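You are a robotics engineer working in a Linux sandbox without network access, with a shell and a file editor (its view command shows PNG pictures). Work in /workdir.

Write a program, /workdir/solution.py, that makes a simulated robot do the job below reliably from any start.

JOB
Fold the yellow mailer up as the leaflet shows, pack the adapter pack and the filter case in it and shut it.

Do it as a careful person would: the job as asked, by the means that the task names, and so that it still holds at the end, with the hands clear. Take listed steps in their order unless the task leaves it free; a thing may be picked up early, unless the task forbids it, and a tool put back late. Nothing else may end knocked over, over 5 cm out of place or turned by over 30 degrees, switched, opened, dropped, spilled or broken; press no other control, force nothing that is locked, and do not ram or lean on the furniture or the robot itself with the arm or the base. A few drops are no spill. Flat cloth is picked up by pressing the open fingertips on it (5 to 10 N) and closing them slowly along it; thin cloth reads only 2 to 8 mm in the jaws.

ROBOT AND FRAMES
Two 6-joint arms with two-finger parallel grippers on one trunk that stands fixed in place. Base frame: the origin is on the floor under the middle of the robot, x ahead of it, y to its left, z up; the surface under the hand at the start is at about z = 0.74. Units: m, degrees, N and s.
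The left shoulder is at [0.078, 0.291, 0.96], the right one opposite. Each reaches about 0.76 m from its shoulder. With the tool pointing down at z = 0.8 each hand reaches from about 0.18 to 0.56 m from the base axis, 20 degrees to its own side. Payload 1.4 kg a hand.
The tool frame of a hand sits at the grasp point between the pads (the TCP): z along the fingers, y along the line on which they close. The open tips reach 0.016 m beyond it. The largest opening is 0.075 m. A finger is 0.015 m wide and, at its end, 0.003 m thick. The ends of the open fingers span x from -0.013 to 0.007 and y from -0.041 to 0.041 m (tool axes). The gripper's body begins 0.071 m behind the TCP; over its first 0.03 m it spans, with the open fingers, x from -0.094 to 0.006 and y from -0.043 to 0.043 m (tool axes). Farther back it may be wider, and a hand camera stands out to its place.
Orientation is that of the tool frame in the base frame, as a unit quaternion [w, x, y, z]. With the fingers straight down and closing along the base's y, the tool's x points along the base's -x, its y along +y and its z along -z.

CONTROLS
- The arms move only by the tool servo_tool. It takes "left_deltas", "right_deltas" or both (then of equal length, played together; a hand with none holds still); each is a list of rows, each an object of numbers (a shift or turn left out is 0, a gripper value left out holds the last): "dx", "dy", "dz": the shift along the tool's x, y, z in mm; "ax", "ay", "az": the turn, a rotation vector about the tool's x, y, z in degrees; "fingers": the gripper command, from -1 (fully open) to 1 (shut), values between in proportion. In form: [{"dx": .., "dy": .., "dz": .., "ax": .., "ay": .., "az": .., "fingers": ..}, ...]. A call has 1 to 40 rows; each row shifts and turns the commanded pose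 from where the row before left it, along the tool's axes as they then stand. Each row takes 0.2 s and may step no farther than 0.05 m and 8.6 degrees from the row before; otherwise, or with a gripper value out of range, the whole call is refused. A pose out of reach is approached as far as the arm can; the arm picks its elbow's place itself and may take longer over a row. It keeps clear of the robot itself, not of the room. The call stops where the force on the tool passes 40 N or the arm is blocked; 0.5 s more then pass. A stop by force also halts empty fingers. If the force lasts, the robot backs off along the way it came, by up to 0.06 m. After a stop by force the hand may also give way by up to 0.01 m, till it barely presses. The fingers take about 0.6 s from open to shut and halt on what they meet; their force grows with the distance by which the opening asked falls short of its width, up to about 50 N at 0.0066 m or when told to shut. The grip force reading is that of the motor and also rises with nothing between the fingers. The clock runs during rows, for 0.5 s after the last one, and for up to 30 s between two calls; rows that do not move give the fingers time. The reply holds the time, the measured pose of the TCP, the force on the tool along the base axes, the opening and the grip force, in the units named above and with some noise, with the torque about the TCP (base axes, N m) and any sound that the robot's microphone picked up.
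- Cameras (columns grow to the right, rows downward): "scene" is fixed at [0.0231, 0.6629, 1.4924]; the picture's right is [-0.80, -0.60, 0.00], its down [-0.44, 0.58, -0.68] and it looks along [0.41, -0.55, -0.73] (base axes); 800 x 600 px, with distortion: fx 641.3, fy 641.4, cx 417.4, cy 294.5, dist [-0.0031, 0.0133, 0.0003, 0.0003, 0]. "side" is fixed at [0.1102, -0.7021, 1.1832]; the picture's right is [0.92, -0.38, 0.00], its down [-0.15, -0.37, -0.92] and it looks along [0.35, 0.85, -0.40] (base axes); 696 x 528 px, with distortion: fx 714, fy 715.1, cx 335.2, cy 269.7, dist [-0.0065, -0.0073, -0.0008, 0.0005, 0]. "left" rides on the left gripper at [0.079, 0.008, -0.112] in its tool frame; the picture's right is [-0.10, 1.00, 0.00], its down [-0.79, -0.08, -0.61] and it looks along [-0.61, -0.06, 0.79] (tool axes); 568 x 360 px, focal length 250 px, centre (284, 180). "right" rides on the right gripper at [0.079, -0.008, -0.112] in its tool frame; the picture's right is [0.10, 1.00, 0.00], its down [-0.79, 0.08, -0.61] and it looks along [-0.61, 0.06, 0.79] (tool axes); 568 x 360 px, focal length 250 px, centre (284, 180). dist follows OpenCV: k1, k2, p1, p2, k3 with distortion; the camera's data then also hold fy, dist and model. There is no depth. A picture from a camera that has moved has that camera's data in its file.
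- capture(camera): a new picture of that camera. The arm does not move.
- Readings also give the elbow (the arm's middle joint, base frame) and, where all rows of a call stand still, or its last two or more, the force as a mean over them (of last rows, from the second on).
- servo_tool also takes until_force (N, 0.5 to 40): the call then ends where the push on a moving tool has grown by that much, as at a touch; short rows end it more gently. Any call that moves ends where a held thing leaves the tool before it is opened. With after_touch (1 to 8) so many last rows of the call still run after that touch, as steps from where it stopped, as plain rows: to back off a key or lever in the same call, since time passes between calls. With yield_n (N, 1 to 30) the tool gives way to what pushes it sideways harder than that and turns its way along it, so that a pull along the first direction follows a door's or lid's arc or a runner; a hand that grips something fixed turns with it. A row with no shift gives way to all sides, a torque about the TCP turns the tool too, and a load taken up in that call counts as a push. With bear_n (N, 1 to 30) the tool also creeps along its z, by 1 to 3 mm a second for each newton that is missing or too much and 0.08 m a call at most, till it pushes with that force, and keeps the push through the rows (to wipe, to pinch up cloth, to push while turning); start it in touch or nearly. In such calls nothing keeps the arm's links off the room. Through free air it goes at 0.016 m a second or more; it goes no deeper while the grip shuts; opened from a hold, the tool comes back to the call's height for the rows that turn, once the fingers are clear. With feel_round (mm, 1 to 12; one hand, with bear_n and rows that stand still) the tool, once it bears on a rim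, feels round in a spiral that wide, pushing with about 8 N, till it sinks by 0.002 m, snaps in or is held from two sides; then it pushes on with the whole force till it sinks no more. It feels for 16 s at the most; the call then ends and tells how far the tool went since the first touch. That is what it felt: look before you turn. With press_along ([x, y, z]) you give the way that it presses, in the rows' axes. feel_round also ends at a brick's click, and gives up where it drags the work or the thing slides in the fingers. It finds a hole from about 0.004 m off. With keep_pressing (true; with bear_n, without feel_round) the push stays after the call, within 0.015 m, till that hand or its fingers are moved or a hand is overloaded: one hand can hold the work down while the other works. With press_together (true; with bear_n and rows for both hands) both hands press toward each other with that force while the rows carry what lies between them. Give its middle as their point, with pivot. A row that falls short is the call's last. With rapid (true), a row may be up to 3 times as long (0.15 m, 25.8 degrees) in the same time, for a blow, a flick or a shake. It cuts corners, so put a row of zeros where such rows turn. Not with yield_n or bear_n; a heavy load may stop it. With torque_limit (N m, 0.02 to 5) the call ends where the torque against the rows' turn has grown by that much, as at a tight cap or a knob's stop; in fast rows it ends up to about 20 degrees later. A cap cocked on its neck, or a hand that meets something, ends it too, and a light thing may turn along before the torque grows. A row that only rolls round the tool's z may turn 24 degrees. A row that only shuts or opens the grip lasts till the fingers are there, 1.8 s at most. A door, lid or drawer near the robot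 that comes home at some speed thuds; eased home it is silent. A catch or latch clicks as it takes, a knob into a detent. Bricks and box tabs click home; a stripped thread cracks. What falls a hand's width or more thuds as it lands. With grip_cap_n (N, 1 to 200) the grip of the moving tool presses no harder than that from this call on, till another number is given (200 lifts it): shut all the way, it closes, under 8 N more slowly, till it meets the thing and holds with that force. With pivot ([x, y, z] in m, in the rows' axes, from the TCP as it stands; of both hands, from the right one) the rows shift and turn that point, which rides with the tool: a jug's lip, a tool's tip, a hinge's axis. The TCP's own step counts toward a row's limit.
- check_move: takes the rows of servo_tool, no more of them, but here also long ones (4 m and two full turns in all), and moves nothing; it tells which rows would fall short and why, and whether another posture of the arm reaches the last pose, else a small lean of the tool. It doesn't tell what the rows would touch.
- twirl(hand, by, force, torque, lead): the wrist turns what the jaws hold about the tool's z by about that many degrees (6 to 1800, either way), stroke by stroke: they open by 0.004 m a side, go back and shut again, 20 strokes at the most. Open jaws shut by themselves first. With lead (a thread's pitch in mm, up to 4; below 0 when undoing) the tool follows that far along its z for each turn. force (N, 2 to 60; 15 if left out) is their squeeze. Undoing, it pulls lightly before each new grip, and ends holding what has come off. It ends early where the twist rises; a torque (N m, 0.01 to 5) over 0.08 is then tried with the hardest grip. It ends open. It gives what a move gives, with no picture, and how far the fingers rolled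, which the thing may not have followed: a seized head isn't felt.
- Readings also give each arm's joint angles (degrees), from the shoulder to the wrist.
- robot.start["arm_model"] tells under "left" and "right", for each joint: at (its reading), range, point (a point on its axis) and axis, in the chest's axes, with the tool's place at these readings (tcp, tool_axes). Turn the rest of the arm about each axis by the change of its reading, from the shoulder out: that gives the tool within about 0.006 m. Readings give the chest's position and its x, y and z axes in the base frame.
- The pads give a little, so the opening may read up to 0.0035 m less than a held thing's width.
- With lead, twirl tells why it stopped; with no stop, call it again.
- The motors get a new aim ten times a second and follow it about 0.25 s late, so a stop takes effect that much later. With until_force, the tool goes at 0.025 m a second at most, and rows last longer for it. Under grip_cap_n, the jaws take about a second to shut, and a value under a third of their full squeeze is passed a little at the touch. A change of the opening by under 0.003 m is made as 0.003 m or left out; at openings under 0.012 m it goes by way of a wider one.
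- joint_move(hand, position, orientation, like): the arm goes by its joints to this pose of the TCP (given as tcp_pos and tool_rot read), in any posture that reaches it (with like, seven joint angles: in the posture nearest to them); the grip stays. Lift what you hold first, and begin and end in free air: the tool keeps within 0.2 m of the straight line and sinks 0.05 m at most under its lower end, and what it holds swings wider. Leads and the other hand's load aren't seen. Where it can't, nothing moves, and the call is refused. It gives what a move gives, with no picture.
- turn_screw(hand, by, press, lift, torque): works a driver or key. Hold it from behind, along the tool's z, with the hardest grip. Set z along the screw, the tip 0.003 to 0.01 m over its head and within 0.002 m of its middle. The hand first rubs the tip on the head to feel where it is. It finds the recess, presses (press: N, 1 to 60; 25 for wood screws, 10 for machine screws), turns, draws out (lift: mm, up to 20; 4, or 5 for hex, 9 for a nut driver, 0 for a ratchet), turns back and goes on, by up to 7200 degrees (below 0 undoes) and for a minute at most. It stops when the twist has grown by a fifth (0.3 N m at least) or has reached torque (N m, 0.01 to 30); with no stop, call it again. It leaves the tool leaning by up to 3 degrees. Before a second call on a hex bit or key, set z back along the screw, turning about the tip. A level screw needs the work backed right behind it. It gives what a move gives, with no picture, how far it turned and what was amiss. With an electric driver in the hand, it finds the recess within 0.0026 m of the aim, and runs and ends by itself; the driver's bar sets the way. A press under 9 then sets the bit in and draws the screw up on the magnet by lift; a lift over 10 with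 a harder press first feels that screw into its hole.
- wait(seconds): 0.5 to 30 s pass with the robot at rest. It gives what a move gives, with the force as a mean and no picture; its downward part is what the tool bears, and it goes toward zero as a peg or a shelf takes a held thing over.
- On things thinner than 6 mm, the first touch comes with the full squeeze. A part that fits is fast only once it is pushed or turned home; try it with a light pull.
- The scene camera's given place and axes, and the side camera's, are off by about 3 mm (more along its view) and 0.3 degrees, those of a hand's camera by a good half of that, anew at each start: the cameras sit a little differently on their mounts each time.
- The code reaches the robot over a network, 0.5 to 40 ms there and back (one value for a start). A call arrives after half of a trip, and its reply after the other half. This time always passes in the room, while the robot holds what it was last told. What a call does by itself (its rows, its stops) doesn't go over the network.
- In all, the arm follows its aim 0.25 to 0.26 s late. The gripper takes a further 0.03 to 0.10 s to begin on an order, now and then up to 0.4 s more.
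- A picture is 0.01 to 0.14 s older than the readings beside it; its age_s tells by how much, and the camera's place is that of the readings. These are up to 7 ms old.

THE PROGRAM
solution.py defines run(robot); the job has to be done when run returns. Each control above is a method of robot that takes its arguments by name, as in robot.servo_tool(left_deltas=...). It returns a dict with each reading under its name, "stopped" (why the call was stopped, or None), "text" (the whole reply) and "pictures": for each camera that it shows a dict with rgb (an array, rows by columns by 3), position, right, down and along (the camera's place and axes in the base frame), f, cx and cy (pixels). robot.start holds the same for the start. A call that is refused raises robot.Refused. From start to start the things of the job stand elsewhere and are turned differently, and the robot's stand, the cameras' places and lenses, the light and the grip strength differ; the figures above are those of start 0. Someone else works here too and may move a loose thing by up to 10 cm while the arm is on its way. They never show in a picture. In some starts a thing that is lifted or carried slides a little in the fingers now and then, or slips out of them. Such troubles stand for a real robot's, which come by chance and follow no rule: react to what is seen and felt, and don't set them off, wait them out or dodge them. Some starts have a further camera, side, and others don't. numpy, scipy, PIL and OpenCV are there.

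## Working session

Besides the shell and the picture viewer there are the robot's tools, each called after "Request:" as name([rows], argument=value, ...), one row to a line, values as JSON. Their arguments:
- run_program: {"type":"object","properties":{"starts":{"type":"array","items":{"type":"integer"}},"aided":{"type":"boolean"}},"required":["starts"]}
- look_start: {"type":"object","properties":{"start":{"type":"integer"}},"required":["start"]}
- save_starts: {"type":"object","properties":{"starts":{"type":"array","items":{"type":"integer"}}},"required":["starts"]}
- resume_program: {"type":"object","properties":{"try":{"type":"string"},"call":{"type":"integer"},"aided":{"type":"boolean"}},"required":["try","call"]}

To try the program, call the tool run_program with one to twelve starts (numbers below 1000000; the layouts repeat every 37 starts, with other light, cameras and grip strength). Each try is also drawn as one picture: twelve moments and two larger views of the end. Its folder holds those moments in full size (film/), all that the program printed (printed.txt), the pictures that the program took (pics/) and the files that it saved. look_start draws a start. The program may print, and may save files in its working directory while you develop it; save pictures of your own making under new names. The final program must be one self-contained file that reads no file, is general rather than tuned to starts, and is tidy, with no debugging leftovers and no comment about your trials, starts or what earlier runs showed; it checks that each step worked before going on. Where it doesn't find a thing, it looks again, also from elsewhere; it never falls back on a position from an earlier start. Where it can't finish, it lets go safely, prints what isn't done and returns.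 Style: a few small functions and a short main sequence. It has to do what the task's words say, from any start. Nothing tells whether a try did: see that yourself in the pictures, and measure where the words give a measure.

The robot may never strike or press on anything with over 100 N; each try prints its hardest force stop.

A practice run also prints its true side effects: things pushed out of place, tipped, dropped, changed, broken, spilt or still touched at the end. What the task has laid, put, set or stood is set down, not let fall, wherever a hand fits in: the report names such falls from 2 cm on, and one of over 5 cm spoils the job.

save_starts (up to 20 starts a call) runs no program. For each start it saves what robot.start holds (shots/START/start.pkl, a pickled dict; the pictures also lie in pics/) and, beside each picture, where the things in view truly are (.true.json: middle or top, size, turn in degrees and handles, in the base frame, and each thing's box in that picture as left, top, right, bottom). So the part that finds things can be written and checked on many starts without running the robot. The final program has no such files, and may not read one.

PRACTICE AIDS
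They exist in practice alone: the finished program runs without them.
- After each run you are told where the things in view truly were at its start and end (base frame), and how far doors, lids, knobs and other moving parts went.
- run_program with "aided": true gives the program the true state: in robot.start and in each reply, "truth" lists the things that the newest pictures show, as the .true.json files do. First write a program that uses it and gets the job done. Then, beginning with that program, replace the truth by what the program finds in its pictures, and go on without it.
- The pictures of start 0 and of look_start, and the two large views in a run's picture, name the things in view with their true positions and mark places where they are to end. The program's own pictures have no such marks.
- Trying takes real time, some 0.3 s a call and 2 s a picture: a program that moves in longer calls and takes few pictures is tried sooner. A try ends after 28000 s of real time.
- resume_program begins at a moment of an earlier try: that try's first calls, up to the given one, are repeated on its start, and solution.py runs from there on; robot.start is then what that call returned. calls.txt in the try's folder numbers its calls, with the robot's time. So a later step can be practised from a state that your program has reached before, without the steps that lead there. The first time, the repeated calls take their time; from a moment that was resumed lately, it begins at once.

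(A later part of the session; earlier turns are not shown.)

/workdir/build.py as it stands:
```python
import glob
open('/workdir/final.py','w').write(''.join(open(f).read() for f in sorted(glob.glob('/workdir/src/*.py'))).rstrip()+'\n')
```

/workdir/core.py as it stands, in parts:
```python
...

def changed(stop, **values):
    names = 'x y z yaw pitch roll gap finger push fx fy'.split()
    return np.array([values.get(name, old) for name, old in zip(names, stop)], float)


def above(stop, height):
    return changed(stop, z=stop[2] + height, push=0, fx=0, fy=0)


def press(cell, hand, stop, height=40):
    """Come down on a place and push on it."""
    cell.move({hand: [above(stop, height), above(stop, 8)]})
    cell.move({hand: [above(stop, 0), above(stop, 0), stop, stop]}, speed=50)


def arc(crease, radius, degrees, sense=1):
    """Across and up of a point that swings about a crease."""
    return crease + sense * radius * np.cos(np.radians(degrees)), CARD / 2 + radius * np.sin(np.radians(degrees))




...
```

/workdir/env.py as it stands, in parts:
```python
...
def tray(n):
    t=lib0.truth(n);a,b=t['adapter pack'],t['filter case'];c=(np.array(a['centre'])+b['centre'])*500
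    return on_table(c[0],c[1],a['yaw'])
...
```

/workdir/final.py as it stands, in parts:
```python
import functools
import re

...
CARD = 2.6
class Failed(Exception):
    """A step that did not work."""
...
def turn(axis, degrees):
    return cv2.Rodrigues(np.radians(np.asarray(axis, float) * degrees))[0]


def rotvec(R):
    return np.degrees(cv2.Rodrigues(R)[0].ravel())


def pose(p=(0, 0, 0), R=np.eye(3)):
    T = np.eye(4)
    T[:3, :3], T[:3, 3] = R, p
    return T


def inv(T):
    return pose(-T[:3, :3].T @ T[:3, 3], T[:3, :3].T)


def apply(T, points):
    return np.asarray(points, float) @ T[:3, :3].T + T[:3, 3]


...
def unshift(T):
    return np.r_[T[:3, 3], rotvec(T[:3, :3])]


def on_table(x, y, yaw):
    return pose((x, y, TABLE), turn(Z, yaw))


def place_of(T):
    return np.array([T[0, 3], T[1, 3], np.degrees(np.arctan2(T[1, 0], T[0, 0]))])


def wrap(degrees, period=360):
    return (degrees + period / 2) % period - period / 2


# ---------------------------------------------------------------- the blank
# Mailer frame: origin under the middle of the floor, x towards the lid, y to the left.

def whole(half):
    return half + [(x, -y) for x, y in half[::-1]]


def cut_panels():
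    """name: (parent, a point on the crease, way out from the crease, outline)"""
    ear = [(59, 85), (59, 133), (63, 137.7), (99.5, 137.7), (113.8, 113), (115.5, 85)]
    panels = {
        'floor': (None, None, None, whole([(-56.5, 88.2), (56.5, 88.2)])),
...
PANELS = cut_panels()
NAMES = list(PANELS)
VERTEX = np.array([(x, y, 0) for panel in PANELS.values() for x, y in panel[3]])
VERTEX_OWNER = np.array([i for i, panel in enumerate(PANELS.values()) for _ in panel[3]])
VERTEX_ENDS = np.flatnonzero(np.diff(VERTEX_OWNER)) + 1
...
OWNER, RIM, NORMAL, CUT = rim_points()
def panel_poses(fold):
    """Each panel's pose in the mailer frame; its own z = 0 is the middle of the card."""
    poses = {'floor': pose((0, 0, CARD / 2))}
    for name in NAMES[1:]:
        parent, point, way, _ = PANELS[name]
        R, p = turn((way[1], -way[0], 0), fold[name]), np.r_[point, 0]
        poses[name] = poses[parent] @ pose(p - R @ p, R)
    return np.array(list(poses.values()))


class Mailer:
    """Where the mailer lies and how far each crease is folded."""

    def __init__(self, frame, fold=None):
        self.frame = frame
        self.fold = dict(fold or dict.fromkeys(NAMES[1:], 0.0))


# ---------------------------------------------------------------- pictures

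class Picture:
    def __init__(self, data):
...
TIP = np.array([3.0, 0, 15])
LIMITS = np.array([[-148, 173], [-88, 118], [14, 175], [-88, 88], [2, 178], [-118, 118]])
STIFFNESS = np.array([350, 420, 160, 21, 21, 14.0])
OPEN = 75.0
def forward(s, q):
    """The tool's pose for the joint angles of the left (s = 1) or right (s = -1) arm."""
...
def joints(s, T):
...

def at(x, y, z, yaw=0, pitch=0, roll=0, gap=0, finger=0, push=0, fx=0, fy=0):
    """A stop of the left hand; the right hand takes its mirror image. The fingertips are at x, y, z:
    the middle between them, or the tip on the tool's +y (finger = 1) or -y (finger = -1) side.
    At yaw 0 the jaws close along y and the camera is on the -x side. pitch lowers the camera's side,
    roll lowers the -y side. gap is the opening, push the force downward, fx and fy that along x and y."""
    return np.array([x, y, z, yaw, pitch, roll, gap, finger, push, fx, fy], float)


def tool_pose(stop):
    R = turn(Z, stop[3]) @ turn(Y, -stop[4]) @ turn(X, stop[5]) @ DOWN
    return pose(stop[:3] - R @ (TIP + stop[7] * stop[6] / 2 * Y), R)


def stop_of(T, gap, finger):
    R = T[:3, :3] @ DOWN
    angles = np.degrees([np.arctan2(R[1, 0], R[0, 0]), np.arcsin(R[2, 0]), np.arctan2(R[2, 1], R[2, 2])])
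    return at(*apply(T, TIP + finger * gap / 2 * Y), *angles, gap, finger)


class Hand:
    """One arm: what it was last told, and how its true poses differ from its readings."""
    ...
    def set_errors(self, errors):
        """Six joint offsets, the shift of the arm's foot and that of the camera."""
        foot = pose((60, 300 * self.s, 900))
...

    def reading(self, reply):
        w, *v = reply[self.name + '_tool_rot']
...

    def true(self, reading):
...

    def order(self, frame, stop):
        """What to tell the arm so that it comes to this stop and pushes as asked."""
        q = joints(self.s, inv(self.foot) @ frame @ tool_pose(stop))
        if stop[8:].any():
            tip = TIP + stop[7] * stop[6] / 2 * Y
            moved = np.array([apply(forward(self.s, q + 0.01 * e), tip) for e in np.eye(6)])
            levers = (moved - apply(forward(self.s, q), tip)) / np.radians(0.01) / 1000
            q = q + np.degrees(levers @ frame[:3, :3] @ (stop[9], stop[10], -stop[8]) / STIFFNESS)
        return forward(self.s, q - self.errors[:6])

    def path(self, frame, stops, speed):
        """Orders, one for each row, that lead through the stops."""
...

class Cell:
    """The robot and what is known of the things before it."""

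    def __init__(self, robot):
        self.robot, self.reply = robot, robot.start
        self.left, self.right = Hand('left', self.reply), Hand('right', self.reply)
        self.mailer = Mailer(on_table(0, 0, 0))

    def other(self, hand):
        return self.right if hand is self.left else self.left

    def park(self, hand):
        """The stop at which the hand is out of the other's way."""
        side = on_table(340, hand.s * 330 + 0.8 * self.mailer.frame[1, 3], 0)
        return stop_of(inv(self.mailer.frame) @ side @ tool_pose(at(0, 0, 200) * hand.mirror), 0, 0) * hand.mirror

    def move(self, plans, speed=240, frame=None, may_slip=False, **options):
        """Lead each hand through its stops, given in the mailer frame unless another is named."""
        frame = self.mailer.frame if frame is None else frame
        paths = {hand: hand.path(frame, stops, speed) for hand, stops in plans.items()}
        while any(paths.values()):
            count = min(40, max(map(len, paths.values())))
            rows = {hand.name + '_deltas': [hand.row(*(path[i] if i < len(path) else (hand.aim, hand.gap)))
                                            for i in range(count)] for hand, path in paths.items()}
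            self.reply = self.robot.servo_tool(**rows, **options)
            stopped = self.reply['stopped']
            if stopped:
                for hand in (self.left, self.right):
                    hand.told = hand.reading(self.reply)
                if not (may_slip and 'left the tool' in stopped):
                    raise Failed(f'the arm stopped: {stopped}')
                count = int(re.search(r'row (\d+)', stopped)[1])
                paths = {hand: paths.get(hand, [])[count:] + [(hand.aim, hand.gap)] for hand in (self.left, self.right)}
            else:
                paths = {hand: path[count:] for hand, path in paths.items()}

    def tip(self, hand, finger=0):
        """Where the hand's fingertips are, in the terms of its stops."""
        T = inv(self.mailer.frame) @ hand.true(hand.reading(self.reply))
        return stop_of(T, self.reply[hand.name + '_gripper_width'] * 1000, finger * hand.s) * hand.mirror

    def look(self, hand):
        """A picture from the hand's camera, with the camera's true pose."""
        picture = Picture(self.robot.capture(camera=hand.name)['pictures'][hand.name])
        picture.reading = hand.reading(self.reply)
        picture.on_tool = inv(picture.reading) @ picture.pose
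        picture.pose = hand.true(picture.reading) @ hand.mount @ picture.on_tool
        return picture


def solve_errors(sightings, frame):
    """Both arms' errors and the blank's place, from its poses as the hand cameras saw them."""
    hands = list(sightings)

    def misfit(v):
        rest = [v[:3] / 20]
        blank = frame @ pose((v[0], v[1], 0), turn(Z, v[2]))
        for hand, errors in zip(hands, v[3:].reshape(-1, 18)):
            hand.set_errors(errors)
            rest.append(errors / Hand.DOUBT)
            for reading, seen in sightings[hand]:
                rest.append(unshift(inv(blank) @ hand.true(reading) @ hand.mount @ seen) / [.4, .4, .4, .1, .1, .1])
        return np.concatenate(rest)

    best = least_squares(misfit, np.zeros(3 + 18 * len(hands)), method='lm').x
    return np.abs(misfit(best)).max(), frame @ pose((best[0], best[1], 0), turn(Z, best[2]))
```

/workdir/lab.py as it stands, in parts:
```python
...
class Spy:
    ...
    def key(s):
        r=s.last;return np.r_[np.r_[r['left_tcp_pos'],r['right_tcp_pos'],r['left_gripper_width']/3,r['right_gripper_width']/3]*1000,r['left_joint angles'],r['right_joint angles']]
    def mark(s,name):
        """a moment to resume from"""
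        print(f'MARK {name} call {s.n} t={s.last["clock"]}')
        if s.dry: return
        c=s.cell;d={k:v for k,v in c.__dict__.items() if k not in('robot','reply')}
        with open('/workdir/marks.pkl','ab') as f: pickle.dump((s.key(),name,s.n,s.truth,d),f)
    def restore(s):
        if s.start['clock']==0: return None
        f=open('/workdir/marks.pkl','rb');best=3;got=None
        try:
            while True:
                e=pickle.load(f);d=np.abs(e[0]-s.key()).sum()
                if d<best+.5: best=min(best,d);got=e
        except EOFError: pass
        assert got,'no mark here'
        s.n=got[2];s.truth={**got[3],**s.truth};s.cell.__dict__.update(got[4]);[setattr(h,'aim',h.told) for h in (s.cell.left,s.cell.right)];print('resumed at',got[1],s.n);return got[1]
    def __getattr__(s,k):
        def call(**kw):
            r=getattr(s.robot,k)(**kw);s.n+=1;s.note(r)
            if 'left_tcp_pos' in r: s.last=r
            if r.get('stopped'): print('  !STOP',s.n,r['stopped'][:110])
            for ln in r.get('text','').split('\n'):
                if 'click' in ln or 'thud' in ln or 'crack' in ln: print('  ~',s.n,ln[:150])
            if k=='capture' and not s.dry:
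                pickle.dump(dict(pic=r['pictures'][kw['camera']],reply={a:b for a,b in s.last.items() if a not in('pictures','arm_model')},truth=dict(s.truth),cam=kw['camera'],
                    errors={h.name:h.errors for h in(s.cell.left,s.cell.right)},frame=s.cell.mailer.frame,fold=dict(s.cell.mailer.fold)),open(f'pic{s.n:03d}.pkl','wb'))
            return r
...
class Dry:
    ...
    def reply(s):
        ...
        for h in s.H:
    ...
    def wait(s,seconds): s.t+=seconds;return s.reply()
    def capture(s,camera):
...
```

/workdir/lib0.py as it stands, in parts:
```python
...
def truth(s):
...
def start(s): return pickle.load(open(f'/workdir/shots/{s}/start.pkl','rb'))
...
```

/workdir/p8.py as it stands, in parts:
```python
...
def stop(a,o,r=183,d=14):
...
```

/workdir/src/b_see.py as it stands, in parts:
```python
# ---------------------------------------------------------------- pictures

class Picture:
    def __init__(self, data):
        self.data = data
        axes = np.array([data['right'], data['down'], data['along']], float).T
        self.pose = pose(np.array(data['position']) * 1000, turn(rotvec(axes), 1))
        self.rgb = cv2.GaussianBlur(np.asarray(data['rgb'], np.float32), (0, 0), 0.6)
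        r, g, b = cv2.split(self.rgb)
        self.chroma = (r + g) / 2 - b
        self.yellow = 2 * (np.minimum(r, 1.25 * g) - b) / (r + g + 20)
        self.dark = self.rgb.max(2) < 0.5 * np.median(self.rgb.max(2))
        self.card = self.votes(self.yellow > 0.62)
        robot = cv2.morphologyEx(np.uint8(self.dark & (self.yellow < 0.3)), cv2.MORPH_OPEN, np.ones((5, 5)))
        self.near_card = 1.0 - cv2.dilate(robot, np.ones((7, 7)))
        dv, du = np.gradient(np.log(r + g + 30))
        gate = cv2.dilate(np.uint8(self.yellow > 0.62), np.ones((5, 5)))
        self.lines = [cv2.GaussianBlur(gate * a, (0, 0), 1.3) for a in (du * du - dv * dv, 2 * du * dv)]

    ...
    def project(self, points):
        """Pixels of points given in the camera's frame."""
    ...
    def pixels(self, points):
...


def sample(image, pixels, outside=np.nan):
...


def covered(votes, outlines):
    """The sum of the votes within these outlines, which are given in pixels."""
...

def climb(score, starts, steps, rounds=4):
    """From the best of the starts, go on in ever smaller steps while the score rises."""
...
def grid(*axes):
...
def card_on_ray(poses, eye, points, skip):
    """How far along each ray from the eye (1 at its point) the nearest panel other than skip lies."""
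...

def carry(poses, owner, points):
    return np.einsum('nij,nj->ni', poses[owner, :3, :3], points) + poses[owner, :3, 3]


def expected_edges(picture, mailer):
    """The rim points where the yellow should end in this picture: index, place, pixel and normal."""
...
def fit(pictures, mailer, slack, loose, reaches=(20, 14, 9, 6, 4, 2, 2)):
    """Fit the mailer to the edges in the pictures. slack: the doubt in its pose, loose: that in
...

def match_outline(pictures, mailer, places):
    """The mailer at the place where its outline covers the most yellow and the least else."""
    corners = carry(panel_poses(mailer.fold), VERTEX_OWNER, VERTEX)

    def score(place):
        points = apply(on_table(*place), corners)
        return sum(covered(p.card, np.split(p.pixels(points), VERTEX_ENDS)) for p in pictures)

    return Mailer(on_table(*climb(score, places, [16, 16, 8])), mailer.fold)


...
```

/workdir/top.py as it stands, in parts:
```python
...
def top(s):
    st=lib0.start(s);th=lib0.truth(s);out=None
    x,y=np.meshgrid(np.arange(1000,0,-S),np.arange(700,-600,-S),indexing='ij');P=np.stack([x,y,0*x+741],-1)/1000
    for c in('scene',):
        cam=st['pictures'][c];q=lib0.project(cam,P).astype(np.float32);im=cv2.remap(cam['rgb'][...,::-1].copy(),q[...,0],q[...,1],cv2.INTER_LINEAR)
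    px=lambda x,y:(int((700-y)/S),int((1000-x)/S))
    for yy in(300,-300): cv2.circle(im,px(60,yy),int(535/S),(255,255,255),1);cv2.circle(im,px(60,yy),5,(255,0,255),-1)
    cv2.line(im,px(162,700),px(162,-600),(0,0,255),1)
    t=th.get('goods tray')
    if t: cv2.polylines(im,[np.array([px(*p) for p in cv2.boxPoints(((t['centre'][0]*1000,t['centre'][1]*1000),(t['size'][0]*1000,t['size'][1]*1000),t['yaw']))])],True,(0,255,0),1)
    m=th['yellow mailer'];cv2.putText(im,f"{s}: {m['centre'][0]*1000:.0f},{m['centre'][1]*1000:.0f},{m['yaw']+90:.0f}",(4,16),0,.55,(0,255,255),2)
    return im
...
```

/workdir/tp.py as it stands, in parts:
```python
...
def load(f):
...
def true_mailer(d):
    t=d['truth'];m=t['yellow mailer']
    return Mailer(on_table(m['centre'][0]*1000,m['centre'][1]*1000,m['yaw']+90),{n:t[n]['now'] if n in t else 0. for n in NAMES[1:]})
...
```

```bash
cd /workdir; python - <<'E'
p='/workdir/src/c_arms.py';s=open(p).read()
s=s.replace("LIMITS = np.array([[-148, 173], [-88, 118], [14, 175], [-88, 88], [2, 178], [-118, 118]])",
"ROOM = np.array([[-143, -83, 26, -82, 8, -112], [168, 113, 168, 82, 172, 112]])")
s=s.replace('''def at(x, y, z,''','''def within_reach(s, T, tip):
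    """The joint angles that put the tip where this pose has it, with the tool leaning as little as may be."""
    def misfit(q):
        reached = forward(s, q)
        return np.r_[3 * (apply(reached, tip) - apply(T, tip)), rotvec(T[:3, :3].T @ reached[:3, :3])]

    q = joints(s, T)
    if (q == q.clip(*ROOM)).all():
        return q
    return least_squares(misfit, q.clip(ROOM[0] + 0.01, ROOM[1] - 0.01), bounds=ROOM, xtol=1e-4).x


def at(x, y, z,''')
s=s.replace('''def tool_pose(stop):''','''def changed(stop, **values):
    names = 'x y z yaw pitch roll gap finger push fx fy'.split()
    return np.array([values.get(name, old) for name, old in zip(names, stop)], float)


def above(stop, height):
    return changed(stop, z=stop[2] + height, push=0, fx=0, fy=0)


def behind(stop, distance):
    """The stop drawn back along the fingers."""
    return np.r_[stop[:3] - distance * tool_pose(stop)[:3, 2], stop[3:8], 0, 0, 0]


def carried(stop, T):
    """The stop, with its force, taken along by a rigid motion."""
    fx, fy, fz = T[:3, :3] @ (stop[9], stop[10], -stop[8])
    return changed(stop_of(T @ tool_pose(stop), stop[6], stop[7]), push=-fz, fx=fx, fy=fy)


def tool_pose(stop):''')
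s=s.replace('''        q = joints(self.s, inv(self.foot) @ frame @ tool_pose(stop))
        if stop[8:].any():
            tip = TIP + stop[7] * stop[6] / 2 * Y
''','''        tip = TIP + stop[7] * stop[6] / 2 * Y
        q = within_reach(self.s, inv(self.foot) @ frame @ tool_pose(stop), tip)
        if stop[8:].any():
''')
i=s.index('class Cell:');j=s.index('    def move(self')
s=s[:i]+'''class Cell:
    """The robot and what is known of the things before it."""

    def __init__(self, robot):
        self.robot, self.reply = robot, robot.start
        self.left, self.right = Hand('left', self.reply), Hand('right', self.reply)
        self.mailer = Mailer(WORLD)
        self.table = None

    def other(self, hand):
        return self.right if hand is self.left else self.left

'''+s[j:]
s=s.replace('''    def tip(self, hand, finger=0):
        """Where the hand's fingertips are, in the terms of its stops."""
        T = inv(self.mailer.frame) @ hand.true(hand.reading(self.reply))
        return stop_of(T, self.reply[hand.name + '_gripper_width'] * 1000, finger * hand.s) * hand.mirror
''','''    def wait(self, seconds):
        self.reply = self.robot.wait(seconds=seconds)

    def gap(self, hand):
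        return min(OPEN, self.reply[hand.name + '_gripper_width'] * 1000)

    def tip(self, hand, finger=0, frame=None):
        """Where the hand's fingertips are, in the terms of its stops."""
        T = inv(self.mailer.frame if frame is None else frame) @ hand.true(hand.reading(self.reply))
        return stop_of(T, self.gap(hand), finger * hand.s) * hand.mirror
''')
i=s.index('def solve_errors')
s=s[:i]+'''def park(cell, *hands):
    """Take these hands out of the way, to their own sides."""
    middle = 0.8 * cell.mailer.frame[1, 3]
    cell.move({hand: [at(340, 330 + hand.s * middle, 200, gap=hand.gap)] for hand in hands}, frame=WORLD)


def back_off(cell):
    """Let go of the card and draw both hands back and up."""
    for hand in (cell.left, cell.right):
        here = cell.tip(hand, frame=WORLD)
        here = changed(here, gap=min(OPEN, here[6] + 20))
        back = behind(here, np.clip(220 - here[2], 0, 70))
        stops = [here, here, back, changed(back, z=max(back[2], 200))]
        for _ in range(3):
            try:
                cell.move({hand: stops}, speed=120, frame=WORLD, may_slip=True)
                break
            except Failed:
                stops = stops[-1:]


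def press(cell, hand, stop, height=40):
    """Come down on a place and push on it."""
    cell.move({hand: [above(stop, height), above(stop, 8)]})
    cell.move({hand: [above(stop, 0), above(stop, 0), stop, stop]}, speed=50)


'''
open(p,'w').write(s)
p='/workdir/src/a_model.py';s=open(p).read()
s=s.replace('''    return (degrees + period / 2) % period - period / 2
''','''    return (degrees + period / 2) % period - period / 2


def way(degrees):
    return np.array([np.cos(np.radians(degrees)), np.sin(np.radians(degrees))])


def about(point, axis, degrees):
    R = turn(axis, degrees)
    return pose(point - R @ point, R)


WORLD = on_table(0, 0, 0)
''')
s=s.replace('''        parent, point, way, _ = PANELS[name]
        R, p = turn((way[1], -way[0], 0), fold[name]), np.r_[point, 0]
        poses[name] = poses[parent] @ pose(p - R @ p, R)
''','''        parent, point, out, _ = PANELS[name]
        poses[name] = poses[parent] @ about(np.r_[point, 0], (out[1], -out[0], 0), fold[name])
''')
s=s.replace('''        self.fold = dict(fold or dict.fromkeys(NAMES[1:], 0.0))
''','''        self.fold = dict(fold or dict.fromkeys(NAMES[1:], 0.0))

    def rim(self):
        """Points round all its panels, in its own frame."""
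        return carry(panel_poses(self.fold), OWNER, RIM)
''')
s=s.replace('''class Mailer:''','''def carry(poses, owner, points):
    return np.einsum('nij,nj->ni', poses[owner, :3, :3], points) + poses[owner, :3, 3]


class Mailer:''')
open(p,'w').write(s)
p='/workdir/src/b_see.py';s=open(p).read()
s=s.replace('''def carry(poses, owner, points):
    return np.einsum('nij,nj->ni', poses[owner, :3, :3], points) + poses[owner, :3, 3]


''','')
i=s.index('def match_outline')
s=s[:i]+'''def outline_score(pictures, corners):
    """The yellow within the panels that have these corners, less what else lies within them."""
    return sum(covered(p.card, np.split(p.pixels(corners), VERTEX_ENDS)) for p in pictures)


def outline_share(pictures, mailer):
    """1 where the mailer's outline holds nothing but yellow, -1 where it holds none."""
    outlines = [np.split(p.pixels(mailer.corners()), VERTEX_ENDS) for p in pictures]
    return outline_score(pictures, mailer.corners()) / (1 + sum(covered(abs(p.card), o) for p, o in zip(pictures, outlines)))


def match_outline(pictures, mailer, places):
    """The mailer at the place where its outline covers the most yellow, from the best of these places."""
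    corners = apply(inv(mailer.frame), mailer.corners())
    place = climb(lambda v: outline_score(pictures, apply(on_table(*v), corners)), places, [16, 16, 8])
    return Mailer(on_table(*place), mailer.fold)


def line_score(picture, mailer):
    """How well the card's cut edges fall on lines in the picture."""
    poses = inv(picture.pose) @ mailer.frame @ panel_poses(mailer.fold)
    points = carry(poses, OWNER[CUT], RIM[CUT])
    pixel = picture.project(points)
    du, dv = (picture.project(carry(poses, OWNER[CUT], RIM[CUT] + np.cross(NORMAL[CUT], Z))) - pixel).T
    length = np.hypot(du, dv) + 1e-6
    across = sample(picture.lines[0], pixel, 0) * (dv * dv - du * du) - sample(picture.lines[1], pixel, 0) * 2 * du * dv
    found = np.tanh(across.clip(0) / (0.05 * length) ** 2) - 0.3
    shown = (card_on_ray(poses, np.zeros(3), points, OWNER[CUT]) > 0.99) & (points[:, 2] > 40)
    return (found * shown * length.clip(0, 1) * sample(picture.unhidden, pixel, 0)).sum()


def match_creases(pictures, mailer, loose):
    """Turn one loose crease after the other to the angle that agrees best with the pictures."""
    def score(name, angle):
        tried = Mailer(mailer.frame, {**fold, name: angle})
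        return (sum(line_score(p, tried) for p in pictures) + 0.01 * outline_score(pictures, tried.corners())
                - 0.1 * min(abs(angle - mailer.fold[name]), 30))

    fold = dict(mailer.fold)
    for name in sorted(loose, key=NAMES.index):
        for angles in (np.arange(-36, 121, 3.0) - fold[name], np.arange(-2, 3)):
            fold[name] = max(fold[name] + angles, key=lambda angle: score(name, angle))
    return Mailer(mailer.frame, fold)


def locate(pictures, guesses, loose):
    """The mailer's place and its loose creases, from the best of some guesses at its folds."""
    places = place_of(guesses[0].frame) + grid(range(-120, 121, 40), range(-120, 121, 40), (-20, 0, 20))
    mailer = max((match_outline(pictures, guess, places) for guess in guesses),
                 key=lambda m: outline_score(pictures, m.corners()))
    for _ in range(3):
        guess = mailer.fold
        placed, share = fit(pictures, mailer, [8, 8, 1, 0.5, 0.5, 3], dict.fromkeys(loose, 8), (14, 9, 6, 4, 2, 2))
        mailer = match_creases(pictures, Mailer(placed.frame, guess), loose)
        if all(abs(mailer.fold[name] - guess[name]) < 20 for name in loose):
            break
        mailer = match_outline(pictures, mailer, [place_of(mailer.frame)])
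    return Mailer(on_table(*place_of(mailer.frame)), mailer.fold), share


'''
s=s.replace('near_card','unhidden')
open(p,'w').write(s)
p='/workdir/src/a_model.py';s=open(p).read()
s=s.replace('''    def rim(self):''','''    def corners(self):
        return carry(self.frame @ panel_poses(self.fold), VERTEX_OWNER, VERTEX)

    def rim(self):''').replace('import functools\n','')
open(p,'w').write(s)
E
cat > src/d_look.py <<'E'
# ---------------------------------------------------------------- looking

BLANK_VIEWS = [at(-10, 130, 110, 0, 15, -45), at(-60, 60, 130, -20, 30, -20), at(-60, 90, 130, -70, 30, 25),
               at(-30, 100, 130, -80, 40, -5), at(-50, 90, 130, -30, 15, -20)]
NEAR_VIEW, FAR_VIEW = at(-70, 130, 150, -40, 35, -15, OPEN), at(-80, 170, 170, -8, 35, 0)


def find_blank(cell):
    """Find the flat blank anywhere on the table: with the fixed cameras, or else with the hands' too."""
    places = grid(range(250, 650, 50), range(-200, 500, 50), range(0, 360, 20))
    fixed = [name for name in ('scene', 'side') if name in cell.robot.start['pictures']]
    for attempt in range(3):
        cell.move({hand: [at(320, 400, 250, -45 * attempt, 0, 0, OPEN)] * 3 for hand in (cell.left, cell.right)}, frame=WORLD)
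        pictures = [Picture(cell.robot.capture(camera=name)['pictures'][name]) for name in fixed]
        pictures += [cell.look(cell.left), cell.look(cell.right)] if attempt else []
        cell.mailer = match_outline(pictures, cell.mailer, places)
        if outline_share(pictures, cell.mailer) > 0.6 - 0.1 * attempt:
            return
    raise Failed('the blank is not to be found')


def solve_errors(sightings, frame):
    """The arms' errors and the blank's place, from its poses as the hand cameras saw them."""
    hands = list(sightings)

    def misfit(v):
        rest = [v[:3] / 20]
        blank = frame @ pose((v[0], v[1], 0), turn(Z, v[2]))
        for hand, errors in zip(hands, v[3:].reshape(-1, 18)):
            hand.set_errors(errors)
            rest.append(errors / Hand.DOUBT)
            for picture, seen in sightings[hand]:
                rest.append(unshift(inv(blank) @ hand.true(picture.reading) @ hand.mount @ seen) / np.repeat([0.4, 0.1], 3))
        return np.concatenate(rest)

    best = least_squares(misfit, np.zeros(3 + 18 * len(hands)), method='lm').x
    return np.abs(misfit(best)).max(), frame @ pose((best[0], best[1], 0), turn(Z, best[2]))


def sight_blank(cell, hand):
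    """Pictures of the flat blank from several sides, each with the blank's pose on the tool."""
    x, y, _ = place_of(cell.mailer.frame)
    frame, sightings = on_table(np.clip(x, 380, 450), np.clip(y, 130, 260), 10), []
    park(cell, cell.other(hand))
    for view in BLANK_VIEWS:
        cell.move({hand: [view] * 3}, frame=frame)
        picture = cell.look(hand)
        near = place_of(cell.mailer.frame) + grid(range(-120, 121, 40), range(-120, 121, 40), (-15, 0, 15))
        seen, share = fit([picture], match_outline([picture], cell.mailer, near), [20, 20, 20, 4, 4, 4], {},
                          (28, 20, 14, 9, 6, 4, 2, 2))
        if share > 0.5:
            sightings.append((picture, picture.on_tool @ inv(picture.pose) @ seen.frame))
    return sightings


def calibrate(cell, *hands):
    """Work out the arms' errors by looking at the flat blank. Gives the pictures, with their true poses."""
    for _ in range(3):
        sightings = {hand: sight_blank(cell, hand) for hand in hands}
        worst, frame = solve_errors(sightings, cell.mailer.frame)
        if worst < 8 and min(map(len, sightings.values())) >= 4:
            cell.mailer.frame = frame
            return [hand.place_camera(picture) for hand in hands for picture, _ in sightings[hand]]
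        for hand in hands:
            hand.set_errors(np.zeros(18))
        find_blank(cell)
    raise Failed('the views of the blank do not agree')


def survey(cell, loose=(), before=None):
    """Look at the mailer with both hands and update its place and the named creases."""
    guesses = [cell.mailer] + ([Mailer(cell.mailer.frame, before)] if before else [])
    views = [FAR_VIEW, NEAR_VIEW] if cell.mailer.fold['left inner wall'] > 80 else [NEAR_VIEW, FAR_VIEW]
    pictures = []
    for view in views + [above(FAR_VIEW, 100)]:
        cell.move({cell.left: [view] * 3, cell.right: [view] * 3})
        pictures = pictures[-2:] + [cell.look(cell.left), cell.look(cell.right)]
        mailer, share = locate(pictures, guesses, loose)
        if share > 0.3 and outline_share(pictures, mailer) > 0.6:
            cell.mailer = mailer
            return pictures
    raise Failed('the mailer is not to be made out')


E
python - <<'E'
p='/workdir/src/c_arms.py';s=open(p).read()
s=s.replace('''        picture.pose = hand.true(picture.reading) @ hand.mount @ picture.on_tool
        return picture
''','''        return hand.place_camera(picture)
''')
s=s.replace('''    def order(self, frame, stop):''','''    def place_camera(self, picture):
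        picture.pose = self.true(picture.reading) @ self.mount @ picture.on_tool
        return picture

    def order(self, frame, stop):''')
open(p,'w').write(s)
E
python build.py
cat > dev2.py <<'E'
"""development harness round final.py: truth, marks, resume"""
import os,sys,pickle,copy,time,traceback
import numpy as np
import final
from final import *
np.set_printoptions(precision=1,suppress=True,linewidth=220)
SHORT={n:''.join(w[0] for w in n.split()) for n in NAMES[1:]};SHORT['lid']='lid'
LONG={v:k for k,v in SHORT.items()}
class Spy:
    def __init__(s,robot):
        s.robot=robot;s.start=robot.start;s.Refused=robot.Refused;s.truth={};s.n=0;s.cell=None;s.last=robot.start;s.log=open('log.txt','w');s.note(robot.start);s.t0=time.time()
    def note(s,r):
        for t in r.get('truth',[]): s.truth[t['name'].replace('yellow mailer ','')]=t
    def key(s):
        r=s.last;return np.r_[np.r_[r['left_tcp_pos'],r['right_tcp_pos'],r['left_gripper_width']/3,r['right_gripper_width']/3]*1000,r['left_joint angles'],r['right_joint angles']]
    def mark(s,name):
        s.say(f'MARK {name} call {s.n} t={s.last["clock"]} real={time.time()-s.t0:.0f}')
        d={k:v for k,v in s.cell.__dict__.items() if k not in('robot','reply')}
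        pickle.dump((s.key(),name,s.n,s.truth,d),open(f'/workdir/marks/{os.getpid()}_{time.time():.3f}.pkl','wb'))
    def restore(s):
        if s.start['clock']==0: return None
        best=3;got=None
        for f in sorted(os.listdir('/workdir/marks'),key=lambda f:f.split('_')[1]):
            e=pickle.load(open('/workdir/marks/'+f,'rb'));d=np.abs(e[0]-s.key()).sum()
            if d<best+.5: best=min(best,d);got=e
        assert got,'no mark here'
        s.n=got[2];s.truth={**got[3],**s.truth};s.cell.__dict__.update(got[4]);print('resumed at',got[1],s.n);return got[1]
    def say(s,*a,out=False):
        print(*a,file=s.log,flush=True)
        if out: print(*a)
    def place(s):
        m=s.truth.get('yellow mailer')
        return np.array([m['centre'][0]*1000,m['centre'][1]*1000,wrap(m['yaw']+90)]) if m else np.zeros(3)
    def state(s):
        if 'yellow mailer' not in s.truth: return ''
        m=s.truth['yellow mailer'];now={SHORT[n]:round(s.truth[n]['now']) for n in NAMES[1:] if n in s.truth}
        now.update(M=(*s.place().round().astype(int).tolist(),round(m['centre'][2]*1000)-741,m.get('tilt')))
        for n in('adapter pack','filter case','goods tray'):
            if n in s.truth: t=s.truth[n];now[n[:3]]=(*[round(v*1000) for v in t['centre']],round(t['yaw']),t.get('tilt'))
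        old=getattr(s,'now',{});s.now=now
        return ' '.join(f'{k}={v}'.replace(' ','') for k,v in now.items() if old.get(k,0)!=v)
    def __getattr__(s,k):
        def call(**kw):
            r=getattr(s.robot,k)(**kw);s.n+=1;s.note(r)
            if 'left_tcp_pos' in r: s.last=r
            f=next(f for f in traceback.extract_stack()[::-1][1:] if f.name not in('move','look','wait','press','<listcomp>','<dictcomp>'))
            t='';c=s.cell
            if k=='servo_tool':
                c.reply=r
                for h in(c.left,c.right):
                    if h.name+'_deltas' in kw:
                        p=c.tip(h);o=(stop_of(inv(c.mailer.frame)@h.true(h.told),0,0)*h.mirror)[:3]
                        t+=f" {h.name[0].upper()}{p[:3].round().astype(int).tolist()}{(p[:3]-o).round().astype(int).tolist()}w{p[6]:.0f}F{np.round(r[h.name+'_wrist_force']).astype(int).tolist()}".replace(', ',',')
            s.say(s.n,f'{f.name}:{f.lineno}'+t,k if k!='servo_tool' else '',s.state(),r.get('heard') or '')
            if r.get('stopped'): s.say('  !STOP',s.n,f.name,r['stopped'][:100],out=True)
            if k=='capture':
                pickle.dump(dict(pic=r['pictures'][kw['camera']],reply={a:b for a,b in s.last.items() if a not in('pictures','arm_model')},truth=dict(s.truth),cam=kw['camera'],where=f.name,
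                    errors={h.name:h.errors for h in(c.left,c.right)},frame=c.mailer.frame,fold=dict(c.mailer.fold)),open(f'pic{s.n:03d}.pkl','wb'))
            return r
        return call
def watch(spy,name,after):
    f=getattr(final,name)
    def g(*a,**k):
        r=f(*a,**k);after(r,*a,**k);return r
    setattr(final,name,g)
def begin(robot):
    spy=Spy(robot);cell=Cell(spy);spy.cell=cell
    def located(r,P,guesses,loose):
        m,share=r;T=spy.truth
        spy.say(f'  seen {share:.2f} {outline_share(P,m):.2f}',place_of(m.frame),place_of(m.frame)-spy.place() if T else '',' '.join(f"{SHORT[n]}={m.fold[n]:.0f}"+(f"/{T[n]['now']:.0f}" if n in T else '') for n in loose))
    watch(spy,'locate',located)
    watch(spy,'solve_errors',lambda r,S,f:spy.say(f'  solved {r[0]:.1f}',[len(v) for v in S.values()],place_of(r[1]),spy.place(),out=True))
    return spy,cell,spy.restore()
E
mkdir -p marks
cat > solution.py <<'E'
import sys;sys.path.insert(0,'/workdir')
from dev2 import *
def run(robot):
    spy,cell,res=begin(robot);L,R=cell.left,cell.right
    find_blank(cell)
    P=final.calibrate(cell,L)
    pickle.dump((cell.mailer.frame,[(p.data,p.pose) for p in P]),open('cal.pkl','wb'))
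    spy.mark('cal')
    x,y,psi=place_of(cell.mailer.frame);d=wrap(10-psi);yaw=np.degrees(np.arctan2(y-300,x-60))-d/2
    s=at(x,y,CARD,yaw,0,0,75,0,10)
    cell.move({L:[above(s,60),above(s,8)]},frame=WORLD);cell.move({L:[above(s,0),s,s]},frame=WORLD,speed=50)
    e=changed(s,yaw=yaw+np.clip(d,-30,30))
    print(spy.place());cell.move({L:[e,e]},frame=WORLD,speed=50);print('turn',np.clip(d,-30,30).round(),spy.place())
    e=changed(e,y=y+40,fy=5);cell.move({L:[e,e]},frame=WORLD,speed=50);print('y+40',spy.place(),cell.tip(L,frame=WORLD)[:4])
    cell.move({L:[above(e,60)]},frame=WORLD);print(time.time()-spy.t0,spy.t0%10000)
E
```

```text
(no output)
```

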